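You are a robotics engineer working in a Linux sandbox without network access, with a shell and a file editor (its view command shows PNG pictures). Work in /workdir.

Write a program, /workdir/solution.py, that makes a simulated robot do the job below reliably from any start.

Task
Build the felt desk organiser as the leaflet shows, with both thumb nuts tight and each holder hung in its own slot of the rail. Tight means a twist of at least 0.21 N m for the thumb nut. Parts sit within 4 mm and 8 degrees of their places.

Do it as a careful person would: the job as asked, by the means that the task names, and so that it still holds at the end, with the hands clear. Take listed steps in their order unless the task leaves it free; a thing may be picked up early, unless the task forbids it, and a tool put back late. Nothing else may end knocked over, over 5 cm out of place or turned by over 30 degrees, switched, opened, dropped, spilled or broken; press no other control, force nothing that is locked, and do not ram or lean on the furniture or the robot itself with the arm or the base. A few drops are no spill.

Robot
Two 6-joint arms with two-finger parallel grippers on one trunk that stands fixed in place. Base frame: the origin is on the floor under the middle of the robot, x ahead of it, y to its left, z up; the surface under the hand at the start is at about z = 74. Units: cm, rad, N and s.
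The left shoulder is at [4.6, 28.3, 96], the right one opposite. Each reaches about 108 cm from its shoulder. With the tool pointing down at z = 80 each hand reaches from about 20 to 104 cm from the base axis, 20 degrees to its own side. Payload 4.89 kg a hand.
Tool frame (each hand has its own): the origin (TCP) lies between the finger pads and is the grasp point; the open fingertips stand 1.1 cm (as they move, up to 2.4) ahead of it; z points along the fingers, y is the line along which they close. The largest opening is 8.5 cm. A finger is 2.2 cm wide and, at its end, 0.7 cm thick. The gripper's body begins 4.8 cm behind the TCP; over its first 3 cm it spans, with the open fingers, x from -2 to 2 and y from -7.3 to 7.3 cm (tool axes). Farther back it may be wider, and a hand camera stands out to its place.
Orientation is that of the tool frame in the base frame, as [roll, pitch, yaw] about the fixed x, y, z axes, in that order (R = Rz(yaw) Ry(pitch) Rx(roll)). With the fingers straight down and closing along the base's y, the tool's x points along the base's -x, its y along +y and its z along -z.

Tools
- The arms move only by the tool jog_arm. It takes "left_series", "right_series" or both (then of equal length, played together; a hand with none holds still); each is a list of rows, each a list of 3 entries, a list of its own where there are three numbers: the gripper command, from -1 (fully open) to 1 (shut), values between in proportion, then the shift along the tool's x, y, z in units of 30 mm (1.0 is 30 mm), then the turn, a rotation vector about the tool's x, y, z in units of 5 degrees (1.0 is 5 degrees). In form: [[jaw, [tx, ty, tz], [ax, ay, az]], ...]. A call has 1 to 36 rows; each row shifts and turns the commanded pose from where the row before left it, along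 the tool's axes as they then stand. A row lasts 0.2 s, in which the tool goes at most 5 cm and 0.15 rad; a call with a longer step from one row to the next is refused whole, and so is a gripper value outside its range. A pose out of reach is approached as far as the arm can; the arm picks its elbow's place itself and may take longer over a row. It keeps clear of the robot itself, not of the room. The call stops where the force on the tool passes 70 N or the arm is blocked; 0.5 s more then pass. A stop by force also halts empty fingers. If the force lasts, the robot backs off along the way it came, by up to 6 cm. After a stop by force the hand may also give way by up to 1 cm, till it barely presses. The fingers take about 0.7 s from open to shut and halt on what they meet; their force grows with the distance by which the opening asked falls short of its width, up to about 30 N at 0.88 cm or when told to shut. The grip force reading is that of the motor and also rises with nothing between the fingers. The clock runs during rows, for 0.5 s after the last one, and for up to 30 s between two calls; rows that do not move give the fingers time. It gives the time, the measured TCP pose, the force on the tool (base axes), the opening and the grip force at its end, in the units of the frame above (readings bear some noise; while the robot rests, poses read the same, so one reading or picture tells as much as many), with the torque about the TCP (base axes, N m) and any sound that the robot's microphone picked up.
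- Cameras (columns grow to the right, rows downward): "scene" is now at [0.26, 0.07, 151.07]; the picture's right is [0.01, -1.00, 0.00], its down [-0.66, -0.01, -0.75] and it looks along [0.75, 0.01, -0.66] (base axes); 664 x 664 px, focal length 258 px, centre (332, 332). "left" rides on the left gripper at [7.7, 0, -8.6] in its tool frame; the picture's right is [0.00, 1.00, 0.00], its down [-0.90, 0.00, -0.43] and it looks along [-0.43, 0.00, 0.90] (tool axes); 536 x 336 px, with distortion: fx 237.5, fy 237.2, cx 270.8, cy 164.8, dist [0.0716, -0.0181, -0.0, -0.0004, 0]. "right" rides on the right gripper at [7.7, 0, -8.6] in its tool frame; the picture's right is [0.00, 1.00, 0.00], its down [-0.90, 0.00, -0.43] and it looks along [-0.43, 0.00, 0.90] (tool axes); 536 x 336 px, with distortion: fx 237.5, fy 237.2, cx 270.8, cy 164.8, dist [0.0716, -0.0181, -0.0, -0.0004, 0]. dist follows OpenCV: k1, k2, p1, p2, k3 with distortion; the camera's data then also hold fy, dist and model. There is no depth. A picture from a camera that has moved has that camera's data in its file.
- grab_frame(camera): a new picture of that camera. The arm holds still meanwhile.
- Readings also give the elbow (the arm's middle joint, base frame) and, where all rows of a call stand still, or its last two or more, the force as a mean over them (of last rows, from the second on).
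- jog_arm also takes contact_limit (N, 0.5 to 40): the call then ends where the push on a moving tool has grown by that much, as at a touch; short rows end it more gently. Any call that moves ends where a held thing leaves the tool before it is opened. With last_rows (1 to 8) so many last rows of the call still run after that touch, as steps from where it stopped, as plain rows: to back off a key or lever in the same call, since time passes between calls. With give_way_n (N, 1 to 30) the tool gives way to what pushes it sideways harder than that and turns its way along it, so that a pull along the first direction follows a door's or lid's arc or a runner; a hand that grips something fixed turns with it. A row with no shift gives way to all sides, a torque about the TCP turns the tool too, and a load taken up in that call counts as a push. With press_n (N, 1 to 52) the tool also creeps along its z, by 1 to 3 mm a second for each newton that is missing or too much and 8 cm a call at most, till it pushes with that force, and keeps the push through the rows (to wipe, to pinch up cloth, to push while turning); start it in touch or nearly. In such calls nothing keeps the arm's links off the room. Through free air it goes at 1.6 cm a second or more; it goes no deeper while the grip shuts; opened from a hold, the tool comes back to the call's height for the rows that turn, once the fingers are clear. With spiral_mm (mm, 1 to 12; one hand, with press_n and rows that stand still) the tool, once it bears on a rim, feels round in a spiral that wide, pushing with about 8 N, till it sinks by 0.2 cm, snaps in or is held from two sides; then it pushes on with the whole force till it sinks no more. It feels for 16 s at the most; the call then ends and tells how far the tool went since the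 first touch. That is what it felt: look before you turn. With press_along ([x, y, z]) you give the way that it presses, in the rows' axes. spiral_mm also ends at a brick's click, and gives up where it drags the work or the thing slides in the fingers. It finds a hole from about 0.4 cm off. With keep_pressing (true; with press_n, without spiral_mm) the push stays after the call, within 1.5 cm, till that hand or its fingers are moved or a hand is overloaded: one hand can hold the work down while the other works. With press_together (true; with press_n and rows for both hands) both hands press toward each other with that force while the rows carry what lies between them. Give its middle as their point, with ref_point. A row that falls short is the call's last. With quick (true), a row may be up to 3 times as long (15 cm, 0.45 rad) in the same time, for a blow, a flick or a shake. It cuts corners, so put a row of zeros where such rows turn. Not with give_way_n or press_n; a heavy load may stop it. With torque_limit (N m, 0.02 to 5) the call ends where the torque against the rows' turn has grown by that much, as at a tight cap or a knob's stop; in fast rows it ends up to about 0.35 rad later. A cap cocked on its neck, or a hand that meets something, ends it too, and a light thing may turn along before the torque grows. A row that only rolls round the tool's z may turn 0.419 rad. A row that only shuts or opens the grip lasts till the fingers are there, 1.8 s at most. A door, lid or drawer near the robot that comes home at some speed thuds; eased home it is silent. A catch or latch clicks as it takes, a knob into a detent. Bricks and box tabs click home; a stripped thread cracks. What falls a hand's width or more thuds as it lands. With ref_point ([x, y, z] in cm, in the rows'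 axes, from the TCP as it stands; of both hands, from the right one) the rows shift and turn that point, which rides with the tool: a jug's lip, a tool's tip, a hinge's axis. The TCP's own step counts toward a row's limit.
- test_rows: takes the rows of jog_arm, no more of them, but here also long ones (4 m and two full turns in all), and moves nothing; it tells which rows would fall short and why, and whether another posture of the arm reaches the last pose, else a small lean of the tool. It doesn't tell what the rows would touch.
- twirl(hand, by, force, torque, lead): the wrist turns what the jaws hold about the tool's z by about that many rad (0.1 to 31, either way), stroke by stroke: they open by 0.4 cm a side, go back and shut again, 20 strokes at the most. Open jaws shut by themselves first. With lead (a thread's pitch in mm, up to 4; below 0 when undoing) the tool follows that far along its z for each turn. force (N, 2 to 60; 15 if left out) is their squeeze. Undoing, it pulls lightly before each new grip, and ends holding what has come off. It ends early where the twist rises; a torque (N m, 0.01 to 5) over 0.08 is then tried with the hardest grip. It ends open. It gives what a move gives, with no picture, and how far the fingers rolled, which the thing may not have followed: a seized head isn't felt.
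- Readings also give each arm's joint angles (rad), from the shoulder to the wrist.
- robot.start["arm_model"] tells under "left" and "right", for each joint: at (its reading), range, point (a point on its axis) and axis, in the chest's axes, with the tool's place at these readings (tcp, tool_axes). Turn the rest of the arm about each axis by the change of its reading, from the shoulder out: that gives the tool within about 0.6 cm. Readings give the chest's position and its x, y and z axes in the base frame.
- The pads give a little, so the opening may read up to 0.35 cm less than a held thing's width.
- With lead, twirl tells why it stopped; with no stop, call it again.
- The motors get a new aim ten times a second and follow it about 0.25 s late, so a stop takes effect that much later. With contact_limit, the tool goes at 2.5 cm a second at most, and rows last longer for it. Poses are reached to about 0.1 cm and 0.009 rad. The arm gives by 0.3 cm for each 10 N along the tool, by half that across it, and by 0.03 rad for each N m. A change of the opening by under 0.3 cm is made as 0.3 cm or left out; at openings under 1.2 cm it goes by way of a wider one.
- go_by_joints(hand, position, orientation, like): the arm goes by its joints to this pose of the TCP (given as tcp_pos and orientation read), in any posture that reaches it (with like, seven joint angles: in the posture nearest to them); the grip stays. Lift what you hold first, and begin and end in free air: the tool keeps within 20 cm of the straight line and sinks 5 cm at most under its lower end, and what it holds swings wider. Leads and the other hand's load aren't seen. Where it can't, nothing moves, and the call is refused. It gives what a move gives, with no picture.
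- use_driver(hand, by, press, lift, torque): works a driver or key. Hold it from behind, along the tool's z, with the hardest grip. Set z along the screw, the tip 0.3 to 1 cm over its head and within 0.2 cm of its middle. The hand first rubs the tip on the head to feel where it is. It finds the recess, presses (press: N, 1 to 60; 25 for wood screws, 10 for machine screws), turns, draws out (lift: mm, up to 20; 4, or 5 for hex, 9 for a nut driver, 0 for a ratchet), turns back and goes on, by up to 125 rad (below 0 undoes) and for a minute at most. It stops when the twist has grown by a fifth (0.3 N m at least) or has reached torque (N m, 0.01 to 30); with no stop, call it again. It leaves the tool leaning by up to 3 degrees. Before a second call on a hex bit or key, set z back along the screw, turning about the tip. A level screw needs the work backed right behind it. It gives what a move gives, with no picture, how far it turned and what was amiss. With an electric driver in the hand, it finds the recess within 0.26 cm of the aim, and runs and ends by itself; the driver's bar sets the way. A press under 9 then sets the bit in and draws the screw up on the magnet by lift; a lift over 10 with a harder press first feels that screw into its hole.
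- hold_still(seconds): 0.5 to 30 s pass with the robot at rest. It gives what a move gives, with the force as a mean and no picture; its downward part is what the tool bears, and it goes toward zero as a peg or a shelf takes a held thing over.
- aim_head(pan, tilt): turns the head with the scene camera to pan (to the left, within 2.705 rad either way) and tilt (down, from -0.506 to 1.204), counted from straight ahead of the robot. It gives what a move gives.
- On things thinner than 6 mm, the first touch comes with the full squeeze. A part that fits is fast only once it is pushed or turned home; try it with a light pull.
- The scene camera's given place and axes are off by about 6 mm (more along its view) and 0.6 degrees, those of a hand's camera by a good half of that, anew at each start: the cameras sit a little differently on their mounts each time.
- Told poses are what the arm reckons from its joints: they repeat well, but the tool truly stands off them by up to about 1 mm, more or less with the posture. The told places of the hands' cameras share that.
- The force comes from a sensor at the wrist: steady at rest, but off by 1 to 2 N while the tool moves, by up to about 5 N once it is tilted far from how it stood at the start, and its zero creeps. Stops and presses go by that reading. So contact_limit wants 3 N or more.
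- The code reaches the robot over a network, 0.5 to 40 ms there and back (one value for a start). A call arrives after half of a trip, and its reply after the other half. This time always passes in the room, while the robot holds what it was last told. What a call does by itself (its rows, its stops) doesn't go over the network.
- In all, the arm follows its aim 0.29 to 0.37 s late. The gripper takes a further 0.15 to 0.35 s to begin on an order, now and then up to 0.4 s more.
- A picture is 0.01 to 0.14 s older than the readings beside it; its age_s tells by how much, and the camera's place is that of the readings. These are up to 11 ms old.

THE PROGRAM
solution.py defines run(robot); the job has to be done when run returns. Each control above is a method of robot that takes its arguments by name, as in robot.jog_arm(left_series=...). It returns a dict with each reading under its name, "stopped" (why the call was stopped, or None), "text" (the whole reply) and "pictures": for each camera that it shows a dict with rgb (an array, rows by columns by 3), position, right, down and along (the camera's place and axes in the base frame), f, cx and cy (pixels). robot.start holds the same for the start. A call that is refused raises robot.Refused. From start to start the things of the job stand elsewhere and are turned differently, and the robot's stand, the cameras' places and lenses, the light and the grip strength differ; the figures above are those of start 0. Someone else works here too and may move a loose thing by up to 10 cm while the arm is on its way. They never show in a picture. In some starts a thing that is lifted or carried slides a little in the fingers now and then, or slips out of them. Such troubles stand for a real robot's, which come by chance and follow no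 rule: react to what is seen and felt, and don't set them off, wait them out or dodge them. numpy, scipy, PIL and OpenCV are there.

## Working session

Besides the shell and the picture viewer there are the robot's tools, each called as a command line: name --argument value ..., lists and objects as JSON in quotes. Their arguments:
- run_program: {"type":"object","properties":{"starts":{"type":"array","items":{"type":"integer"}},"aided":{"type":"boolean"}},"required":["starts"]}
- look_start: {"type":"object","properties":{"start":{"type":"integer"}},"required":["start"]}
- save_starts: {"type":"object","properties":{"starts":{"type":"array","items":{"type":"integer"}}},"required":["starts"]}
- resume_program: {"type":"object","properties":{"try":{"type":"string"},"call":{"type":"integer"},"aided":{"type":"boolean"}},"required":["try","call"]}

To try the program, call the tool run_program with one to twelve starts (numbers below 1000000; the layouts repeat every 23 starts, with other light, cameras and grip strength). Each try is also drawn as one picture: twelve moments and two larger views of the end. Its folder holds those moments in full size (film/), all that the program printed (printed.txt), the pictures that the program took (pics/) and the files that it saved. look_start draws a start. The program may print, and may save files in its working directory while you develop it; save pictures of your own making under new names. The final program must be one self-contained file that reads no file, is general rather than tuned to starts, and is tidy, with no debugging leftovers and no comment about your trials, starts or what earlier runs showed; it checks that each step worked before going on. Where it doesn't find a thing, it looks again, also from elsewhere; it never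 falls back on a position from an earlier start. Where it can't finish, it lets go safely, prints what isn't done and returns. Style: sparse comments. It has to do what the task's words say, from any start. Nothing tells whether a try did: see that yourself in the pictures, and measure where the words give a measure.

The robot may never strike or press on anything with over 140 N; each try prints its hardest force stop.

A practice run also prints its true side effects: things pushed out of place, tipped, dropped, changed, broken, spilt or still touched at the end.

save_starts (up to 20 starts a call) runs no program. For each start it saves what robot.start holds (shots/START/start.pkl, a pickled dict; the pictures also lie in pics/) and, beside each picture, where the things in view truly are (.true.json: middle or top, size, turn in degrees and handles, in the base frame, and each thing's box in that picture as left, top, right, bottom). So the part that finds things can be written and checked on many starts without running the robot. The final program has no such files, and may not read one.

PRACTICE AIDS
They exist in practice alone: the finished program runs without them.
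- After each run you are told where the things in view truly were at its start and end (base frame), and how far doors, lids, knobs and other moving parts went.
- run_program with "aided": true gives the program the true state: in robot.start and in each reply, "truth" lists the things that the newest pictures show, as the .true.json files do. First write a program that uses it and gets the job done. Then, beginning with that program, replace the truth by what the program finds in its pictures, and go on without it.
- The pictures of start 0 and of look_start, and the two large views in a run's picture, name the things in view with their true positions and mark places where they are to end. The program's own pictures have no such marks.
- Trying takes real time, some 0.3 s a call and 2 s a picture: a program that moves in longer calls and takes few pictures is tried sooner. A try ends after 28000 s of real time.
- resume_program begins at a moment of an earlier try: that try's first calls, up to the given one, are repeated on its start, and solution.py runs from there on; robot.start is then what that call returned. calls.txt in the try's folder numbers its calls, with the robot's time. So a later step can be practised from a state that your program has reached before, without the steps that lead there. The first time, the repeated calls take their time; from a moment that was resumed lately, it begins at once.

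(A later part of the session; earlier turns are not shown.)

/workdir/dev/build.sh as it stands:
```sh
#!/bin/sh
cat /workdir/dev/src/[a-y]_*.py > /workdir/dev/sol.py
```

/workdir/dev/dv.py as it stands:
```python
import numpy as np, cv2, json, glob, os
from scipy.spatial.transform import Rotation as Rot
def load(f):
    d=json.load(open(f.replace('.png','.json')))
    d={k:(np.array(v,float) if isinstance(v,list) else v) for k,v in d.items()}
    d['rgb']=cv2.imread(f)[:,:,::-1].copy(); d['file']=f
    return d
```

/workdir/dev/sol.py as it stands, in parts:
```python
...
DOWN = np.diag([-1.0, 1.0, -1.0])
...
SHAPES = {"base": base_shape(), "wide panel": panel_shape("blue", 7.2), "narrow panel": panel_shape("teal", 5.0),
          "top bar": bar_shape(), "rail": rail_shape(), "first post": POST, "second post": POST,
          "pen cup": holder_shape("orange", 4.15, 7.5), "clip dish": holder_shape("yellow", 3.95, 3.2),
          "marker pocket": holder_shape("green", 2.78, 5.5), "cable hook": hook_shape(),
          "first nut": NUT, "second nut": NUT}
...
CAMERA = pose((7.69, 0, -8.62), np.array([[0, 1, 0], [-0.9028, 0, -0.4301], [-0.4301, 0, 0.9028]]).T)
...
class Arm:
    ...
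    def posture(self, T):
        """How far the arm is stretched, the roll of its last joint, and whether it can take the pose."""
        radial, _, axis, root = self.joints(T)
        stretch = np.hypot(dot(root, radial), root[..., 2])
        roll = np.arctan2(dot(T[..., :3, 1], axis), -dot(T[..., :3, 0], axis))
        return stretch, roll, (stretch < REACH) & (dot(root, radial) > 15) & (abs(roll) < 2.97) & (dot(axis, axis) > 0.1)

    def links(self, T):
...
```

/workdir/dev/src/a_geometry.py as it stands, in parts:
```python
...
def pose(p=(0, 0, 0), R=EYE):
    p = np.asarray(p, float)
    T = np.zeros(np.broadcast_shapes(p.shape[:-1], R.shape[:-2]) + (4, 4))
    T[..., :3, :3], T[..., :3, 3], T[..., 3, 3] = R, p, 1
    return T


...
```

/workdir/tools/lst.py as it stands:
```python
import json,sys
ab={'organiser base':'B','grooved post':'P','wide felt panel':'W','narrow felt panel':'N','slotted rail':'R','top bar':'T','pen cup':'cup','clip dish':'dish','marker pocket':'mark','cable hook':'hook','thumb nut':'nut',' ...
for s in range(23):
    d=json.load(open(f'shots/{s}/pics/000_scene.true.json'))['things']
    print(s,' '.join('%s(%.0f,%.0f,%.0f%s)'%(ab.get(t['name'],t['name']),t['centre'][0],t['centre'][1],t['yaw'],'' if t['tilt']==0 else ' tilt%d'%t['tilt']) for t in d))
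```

```bash
cd /workdir; cat solution.py; ls runs; python tools/lst.py | head -80
```

```text
import numpy as np, cv2, time, pickle
from scipy.spatial.transform import Rotation as Rot

def Rz(a): return Rot.from_rotvec([0,0,a]).as_matrix()
def Ry(a): return Rot.from_rotvec([0,a,0]).as_matrix()
def Rx(a): return Rot.from_rotvec([a,0,0]).as_matrix()
DOWN=np.diag([-1.,1.,-1.])
CAM=np.array([7.7,0,-8.6])
D=np.radians
class Arm:
    def __init__(s,robot,name):
        s.r=robot; s.n=name; s.jaw=-1; s.upd(robot.start)
    def upd(s,o):
        s.o=o
        s.p=np.array(o[s.n+'_tcp_pos'],float); s.R=Rot.from_euler('xyz',o[s.n+'_orientation']).as_matrix()
    def rows(s,p,R,step=4.0,ang=0.13):
        w=Rot.from_matrix(s.R.T@R).as_rotvec(); d=np.array(p)-s.p
        n=int(max(1,np.ceil(np.linalg.norm(d)/step),np.ceil(np.linalg.norm(w)/ang)))
        out=[];Rc=s.R.copy()
        for i in range(n):
            out.append([s.jaw,list(map(float,Rc.T@d/n/3)),list(map(float,w/n/D(5)))])
            Rc=Rc@Rot.from_rotvec(w/n).as_matrix()
        return out
    def go(s,p,R=None,step=4.0,**k):
        R=s.R if R is None else R
        rows=s.rows(p,R,step)
        for i in range(0,len(rows),36):
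            o=s.r.jog_arm(**{s.n+'_series':rows[i:i+36]},**k); s.upd(o)
            if o['stopped']: print('STOP',o['stopped']); break
        print(s.n,'go',np.round(p,2),'err',np.round(s.p-p,2),np.round(Rot.from_matrix(s.R@R.T).as_rotvec(),3),'F',o[s.n+'_ft_force'],'t',o['clock'])
        return o
    def grip(s,j):
        s.jaw=j
        o=s.r.jog_arm(**{s.n+'_series':[[j,[0,0,0],[0,0,0]]]}); s.upd(o); print('grip',j,o[s.n+'_opening'],o[s.n+'_grip_force']); return o
    def look(s):
        return s.r.grab_frame(camera=s.n)
    def camgo(s,c,R):
        return s.go(np.array(c)-R@CAM,R)
def both(L,Rr,pl,Rl,pr,Rr_,n,**k):
    ser={}
    for A,p,R in ((L,pl,Rl),(Rr,pr,Rr_)):
        w=Rot.from_matrix(A.R.T@R).as_rotvec(); d=np.array(p)-A.p; out=[];Rc=A.R.copy()
        for i in range(n):
            out.append([A.jaw,list(map(float,Rc.T@d/n/3)),list(map(float,w/n/D(5)))]); Rc=Rc@Rot.from_rotvec(w/n).as_matrix()
        ser[A.n+'_series']=out
    o=L.r.jog_arm(**ser,**k); L.upd(o); Rr.upd(o)
    print('both',o['stopped'],np.round(L.p-pl,2),np.round(Rr.p-pr,2),o['left_ft_force'],o['right_ft_force'],o['left_opening'],o['right_opening'],o['clock'])
    return o
def tr(o,name):
    for t in o['truth']:
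        if t['name']==name: print('   truth',name,t['centre'],t['yaw'],t['tilt'],t['foot_top_z'])
def jaw(w): return 1-2*w/8.5

import builtins
def run(robot):
    global print
    print=lambda *a,**k:None
    P=builtins.print
    L=Arm(robot,'left'); R=Arm(robot,'right')
    def camview(A,T,h,t,dist):
        Rm=Rz(D(h))@Ry(D(-t))@DOWN
        al=Rm@np.array([-0.43,0,0.903]); A.go(np.array(T)-dist*al-Rm@CAM,Rm); A.look()
    def show(A,B,off,hs):
        sg=1 if A is R else -1
        for h,t in hs:
            Rm=Rz(D(h*sg))@Ry(D(-t))@DOWN
            T=np.array([68,0,100.]); A.go(T-Rm@off,Rm)
            camview(B,T,-105*sg,68,19)
            B.go(B.p-B.R[:,2]*8)
    # nut
    L.go([62,35,108],DOWN)
    R.jaw=jaw(4.5); R.go([63.9,-31.2,82],DOWN); R.go([63.9,-31.2,76.5]); R.grip(jaw(2.3)); P(R.o['right_opening']); R.go([63.9,-31.2,98])
    show(R,L,np.array([0,0,2.5]),[(65,90)])
    R.go([63.9,-31.2,98],DOWN); R.go([63.9,-31.2,76.55]); R.grip(jaw(4.5)); R.go([63.9,-31.2,100])
    # post
    a=D(-97); ex=np.array([np.cos(a),np.sin(a),0]); c=np.array([94.9,-28.8,88.5])
    Rt=Rz(a+np.pi/2)@Ry(D(-30))@DOWN
    R.jaw=jaw(4.6); R.go(c-Rt[:,2]*10+[0,0,3],Rt); R.go(c-Rt[:,2]*6); R.go(c); R.grip(jaw(2.3)); P(R.o['right_opening']); R.go(c+[0,0,4]); R.go([75,-29,106])
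    off=Rt.T@np.array([0,0,-12.7])
    show(R,L,off,[(65,120),(50,120)])
    L.go([62,35,108],DOWN)
    R.go([75,-29,106],Rt); R.go(c+[0,0,4]); R.go(c,contact_limit=6); R.grip(jaw(4.6)); R.go(c-Rt[:,2]*10); R.go([62,-35,108],DOWN)
003_start0
004_start0
005_start0
006_start0
006_start1
006_start13
006_start14
006_start16
006_start18
006_start2
006_start20
006_start22
006_start4
006_start6
006_start8
007_start1
007_start10
007_start11
007_start12
007_start17
007_start18
007_start21
007_start3
007_start5
007_start7
008_start0
009_start0
010_start0
0 B(88,-3,-99) P(95,-29,-97) P(94,-35,-97) W(88,37,3) N(88,33,3) R(88,28,3) T(79,20,0) cup(78,-35,-103) dish(70,12,168) mark(68,-17,174) hook(69,3,-14) nut(64,-31,176) nut(73,-5,82) PH(94,-32,-97) SH(88,33,-87)
1 B(92,-6,106) P(92,-34,-99) P(90,-40,-99) W(85,30,3) N(86,25,3) R(86,20,3) T(87,15,0) cup(79,-35,104) dish(71,-3,-39) mark(78,-6,-162) hook(77,-19,72) nut(73,-41,-24) nut(77,-27,-47) PH(91,-37,-99)
2 B(93,-14,84) P(98,-39,-84) P(99,-45,-84) W(82,24,0) N(82,19,0) R(82,14,0) T(81,9,-2) cup(78,-28,100) dish(69,-34,-41) mark(76,-14,-173) hook(78,-36,-4) nut(69,-45,-7) nut(77,-45,33) SH(82,19,-90)
3 B(88,-2,-89) P(95,-28,-89) P(95,-35,-89) W(90,36,0) N(90,31,0) R(102,26,0 tilt2) T(85,21,0) cup(77,6,-9) dish(66,6,-74) mark(75,-15,52) hook(75,-8,-88) nut(69,-24,-177) nut(92,-43,-5) SH(90,31,-90) PH(95,-31,-89) spear finial(70,-64,180)
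4 B(96,-6,-78) P(91,-31,-78) P(93,-37,-78) W(88,31,-1) N(88,27,-1) R(88,22,-1) T(88,16,-1) cup(75,-5,-114) dish(80,9,-45) mark(73,9,-91) hook(83,-9,-167) nut(81,-40,-32) nut(76,-25,4) SH(88,27,-91)
5 B(81,-13,-78) P(88,-35,-90) P(88,-42,-90) W(84,26,8) N(85,22,8) R(86,17,8) T(83,9,-3) cup(99,-25,-174) dish(66,-21,35) mark(96,-15,-127) hook(73,-37,146) nut(78,-39,10) nut(83,-51,171) SH(85,22,-82) PH(88,-38,-90)
6 B(89,-1,-86) P(91,-28,-85) P(92,-34,-85) W(85,36,8) N(86,31,8) R(86,26,8) T(82,20,0) cup(70,-5,143) dish(70,14,127) mark(77,-25,91) hook(75,3,28) nut(68,-17,-8) nut(78,-34,-171) SH(86,31,-82) PH(91,-31,-85)
7 B(89,-1,-87) P(83,-30,-89) P(83,-36,-89) W(88,35,9) N(89,31,9) R(91,26,9) T(79,20,-1) cup(88,-47,-90) dish(65,13,-23) mark(74,-1,-138) hook(98,-29,-167) nut(77,-37,-88) nut(70,-16,164) PH(83,-33,-89) spear finial(70,-64,180) welcome sign(79,-66,-90)
8 B(95,-0,-91) P(88,-23,-89) P(88,-29,-89) W(79,36,-4) N(79,32,-4) R(79,27,-4) T(81,22,-1) cup(76,-3,63) dish(69,-18,-89) mark(78,-11,11) hook(82,5,57) nut(80,-24,94) nut(76,-36,-14) SH(79,32,-94) PH(88,-26,-89)
9 B(87,-6,76) P(96,-34,-69) P(98,-40,-69) W(83,30,4) N(83,26,4) R(84,21,4) T(87,15,0) cup(101,-22,-5) dish(70,-10,81) mark(71,4,3) hook(71,-29,71) nut(76,-43,-51) nut(81,-33,-144) SH(83,26,-86)
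10 B(94,-8,65) P(90,-31,-88) P(90,-38,-88) W(86,31,-9) N(85,27,-9) R(83,17,-176) T(89,15,-175) cup(75,-31,131) dish(74,8,-91) mark(70,1,-174) hook(76,-11,37) nut(73,-21,-84) nut(88,-47,-143) PH(90,-34,-88) spear finial(76,-70,180) SH(85,27,-99)
11 B(101,-3,98) P(83,-28,-107) P(81,-35,-107) W(90,37,2) N(90,33,2) R(91,28,2) T(88,23,0) cup(82,6,-23) dish(73,9,-23) mark(82,-4,130) hook(76,-13,93) nut(90,-8,-85) nut(84,-11,-112) PH(82,-31,-107) SH(90,33,-88)
12 B(89,8,-88) P(75,-4,-95) P(74,-11,-95) W(83,47,4) N(83,42,4) R(83,37,4) T(66,13,90) cup(74,5,-19) dish(78,23,12) mark(74,13,93) hook(69,-18,6) nut(102,-13,62) nut(93,-20,-124) PH(75,-7,-95) SH(83,42,-86)
13 B(92,-6,-88) P(94,-33,-93) P(93,-39,-93) W(85,31,2) N(85,27,2) R(85,22,2) T(80,16,-1) cup(82,-42,-19) dish(68,-1,-20) mark(79,-5,152) hook(78,-22,100) nut(65,-41,-101) nut(73,-28,37) SH(85,27,-88) PH(93,-36,-93)
14 B(91,-2,-93) P(86,-27,-104) P(85,-34,-104) W(81,35,1) N(81,30,1) R(81,26,1) T(80,21,1) cup(73,13,140) dish(80,2,90) mark(72,-25,6) hook(72,-6,-108) nut(96,-27,-81) nut(77,-34,-87) SH(81,30,-89)
15 B(88,-6,-86) P(94,-28,-92) P(94,-34,-92) W(89,32,0) N(89,27,0) R(89,22,0) T(90,15,1) cup(73,-40,90) dish(72,-2,-161) mark(74,-27,76) hook(101,-17,-52) nut(82,-35,-13) nut(74,-19,118) PH(94,-31,-92) SH(89,27,-90)
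16 B(86,-10,92) P(86,-35,-57) P(90,-41,-57) W(86,25,3) N(86,21,3) R(86,16,3) T(82,10,0) cup(74,-42,61) dish(73,-12,91) mark(70,-2,19) hook(72,-22,-49) nut(82,-54,150) nut(66,-24,180) SH(86,21,-87) PH(88,-38,-57)
17 B(88,-11,-90) P(86,-39,-77) P(87,-45,-77) W(85,26,-4) N(84,22,-4) R(84,17,-4) T(85,11,3) cup(71,-20,52) dish(68,-5,106) mark(98,-4,-25) hook(79,-0,-102) nut(103,-48,-42) nut(70,-29,-17) SH(84,22,-94)
18 B(87,-10,-94) P(97,-37,-54) P(101,-42,-54) W(88,24,-3) N(88,20,-3) R(87,15,-3) T(82,10,0) cup(65,-14,-179) dish(69,-3,-81) mark(73,-15,-10) hook(66,-38,-104) nut(74,-22,90) nut(69,-21,134) SH(88,20,-93)
19 B(94,-11,-90) P(94,-36,-66) P(97,-42,-66) W(77,26,9) N(78,22,9) R(79,17,9) T(83,10,1) cup(84,-55,-34) dish(68,-25,75) mark(70,-5,122) hook(72,-14,-126) nut(68,-36,-58) nut(66,-12,109) SH(78,22,-81)
20 B(91,-7,-96) P(85,-33,-51) P(89,-38,-51) W(87,30,-1) N(87,26,-1) R(87,21,-1) T(84,14,0) cup(71,-40,74) dish(78,2,-60) mark(66,-3,86) hook(74,-20,-179) nut(66,-20,-140) nut(79,-14,37) SH(87,26,-91)
21 B(94,-7,-73) P(76,-31,-82) P(76,-37,-82) W(86,29,-2) N(86,25,-2) R(77,32,2) T(82,15,0) cup(76,-21,116) dish(68,5,26) mark(77,-2,135) hook(93,-41,-82) nut(69,-22,-42) nut(79,-11,-171) SH(86,25,-92) PH(76,-34,-82)
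22 B(94,-5,-90) P(86,-34,-97) P(85,-41,-97) W(90,31,-8) N(90,27,-8) R(89,22,-8) T(87,16,1) cup(81,-17,-31) dish(81,-6,159) mark(78,10,82) hook(72,-39,75) nut(75,-10,113) nut(76,-25,83) SH(90,27,-98)
```

View /workdir/start0/pics/000_scene.png

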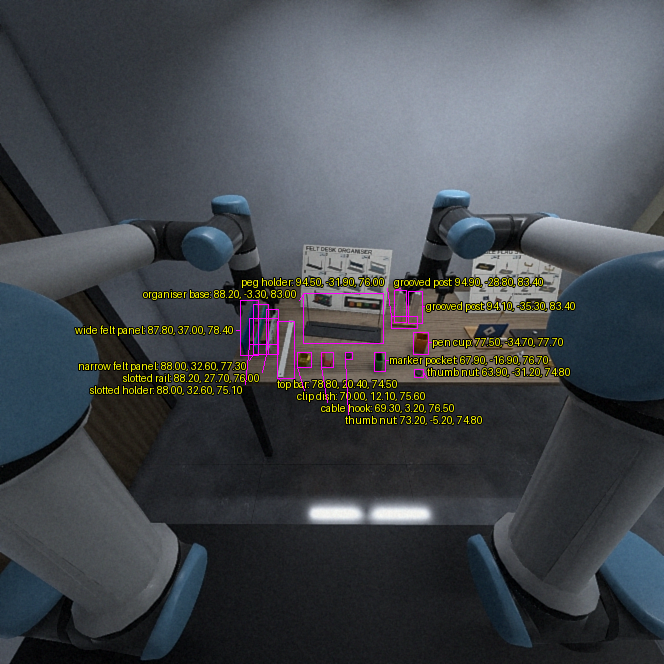

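```bash
cd /workdir/dev; export OMP_NUM_THREADS=1 OPENBLAS_NUM_THREADS=1; sh build.sh; cat > t3.py <<'E'
from data import *
for n,s in SHAPES.items():
    if n in('base','second post','second nut'): continue
    t=time.time(); g=s.grasps; print(n,len(g.T),np.unique(g.width.round(2),return_counts=True),g.poor.min().round(2),np.median(g.poor).round(2),len(s.rests),round(time.time()-t,1))
a=Arm('left'); T=pose((60.6,22.91,105.97),DOWN); print(a.posture(T)); L=a.links(T); print(L.T[:,:3,3].round(1), (L.T[3,:3,3]-L.T[3,:3,2]*19.6).round(1))
a=Arm('right'); T=pose((66.34,-26.79,105.65),DOWN); print(a.posture(T)); L=a.links(T); print(L.T[:,:3,3].round(1), (L.T[3,:3,3]-L.T[3,:3,2]*19.6).round(1))
for z in (76,85,93,106):
    for r in np.arange(80,100,.1):
        if not a.posture(pose((6+r,-42,z),DOWN))[2]: print(z,r); break
st=pickle.load(open('/workdir/shots/0/start.pkl','rb')); print(st.keys()); print(st['arm_model']['left'])
print((DOWN@CAMERA[:3,:3]).round(2))
E
python t3.py; cat kin.py | head -60
```

```text
wide panel 752 (array([0.9, 7.2]), array([376, 376])) 0.45 1.52 2 0.1
narrow panel 1000 (array([0.9, 5. ]), array([616, 384])) 0.46 1.44 2 0.1
top bar 820 (array([1. , 2.2]), array([380, 440])) 0.55 1.6 2 0.1
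rail 750 (array([1.65, 2.4 ]), array([386, 364])) 0.59 1.6 5 0.1
first post 619 (array([2.2, 2.8]), array([309, 310])) 0.56 1.3 6 0.1
pen cup 1406 (array([4.15, 4.6 , 4.89]), array([620, 680, 106])) 0.47 0.91 8 0.2
clip dish 1138 (array([3.95, 4.6 , 4.69]), array([140, 864, 134])) 0.49 0.82 8 0.2
marker pocket 1510 (array([2.78, 3.52, 4.6 ]), array([596, 120, 794])) 0.46 0.88 6 0.2
cable hook 594 (array([2.78, 3.33]), array([492, 102])) 0.62 1.32 6 0.0
first nut 122 (array([2.8]), array([122])) 1.2 1.34 3 0.0
(np.float64(57.553162165813845), np.float64(-0.10326592761455651), np.True_)
[[ 60.6  22.9 126. ]
 [ 54.7  23.5 130.2]
 [ 51.4  30.9 130.2]
 [ 32.9  38.5 134. ]] [ 13.7  40.5 137.8]
(np.float64(61.05285063325664), np.float64(0.030546750593781567), np.True_)
[[ 66.3 -26.8 125.6]
 [ 60.4 -27.  129.9]
 [ 56.6 -34.1 129.9]
 [ 37.5 -40.3 133.3]] [ 18.2 -40.9 136.7]
76 91.49999999999935
85 90.4999999999994
93 88.7999999999995
106 84.09999999999977
dict_keys(['stopped', 'text', 'clock', 'left_tcp_pos', 'left_orientation', 'left_ft_force', 'left_moment', 'left_opening', 'left_grip_force', 'left_joint angles', 'left_elbow', 'right_tcp_pos', 'right_orientation', 'right_ft_force', 'right_moment', 'right_opening', 'right_grip_force', 'right_joint angles', 'right_elbow', 'chest position', 'chest axes', 'head pan, tilt', 'pictures', 'arm_model'])
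{'at': [0.1028, 0.18535, 0.0, 1.58005, 1.76313, 1.57289, 0.1021], 'range': [[-2.96706, 2.96706], [-1.65806, 1.95477], [0.0, 0.0], [0.03491, 2.86234], [-1.15192, 4.76475], [-2.96706, 2.96706], [-3.05433, 3.05433]], 'point': [[6.0, 42.0, 0.0], [4.59, 28.27, 0.0], [4.59, 28.27, 0.0], [13.72, 40.5, 41.77], [51.98, 36.56, 34.19], [50.68, 23.92, 34.19], [60.61, 22.92, 24.17]], 'axis': [[0.0, 0.0, -1.0], [0.1026, 0.9947, 0.0], [0.0, 0.0, 0.0], [0.1026, 0.9947, 0.0], [-0.1026, -0.9947, 0.0], [0.9947, -0.1026, -0.0022], [0.002, -0.0022, 1.0]], 'slides': [False, False, False, False, False, False, False], 'tcp': [60.58, 22.95, 9.96], 'tool_axes': [[-1.0, 0.0006, 0.002], [0.0006, 1.0, 0.0022], [-0.002, 0.0022, -1.0]]}
[[ 0.    0.9   0.43]
 [ 1.    0.    0.  ]
 [ 0.    0.43 -0.9 ]]
def ik(side,p,R):
    sg=1.0 if side=='left' else -1.0
    W=np.asarray(p)-24.22*R[:,2]-np.array([6,42*sg,96.0])
    r=np.hypot(W[0],W[1])
    az=np.arctan2(W[1],W[0])+sg*np.arcsin(min(1,13.36/r))
    u=np.array([np.cos(az),np.sin(az),0]); n=np.array([-u[1],u[0],0])
    a=np.cross(R[:,2],n); s=np.linalg.norm(a); a/=s
    V=W-9.98*a
    d=np.hypot(V@u,V[2])
    y0=np.cross(a,R[:,2])
    roll=np.arctan2(R[:,1]@np.cross(R[:,2],y0),R[:,1]@y0)
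    return d,s,roll,az
```

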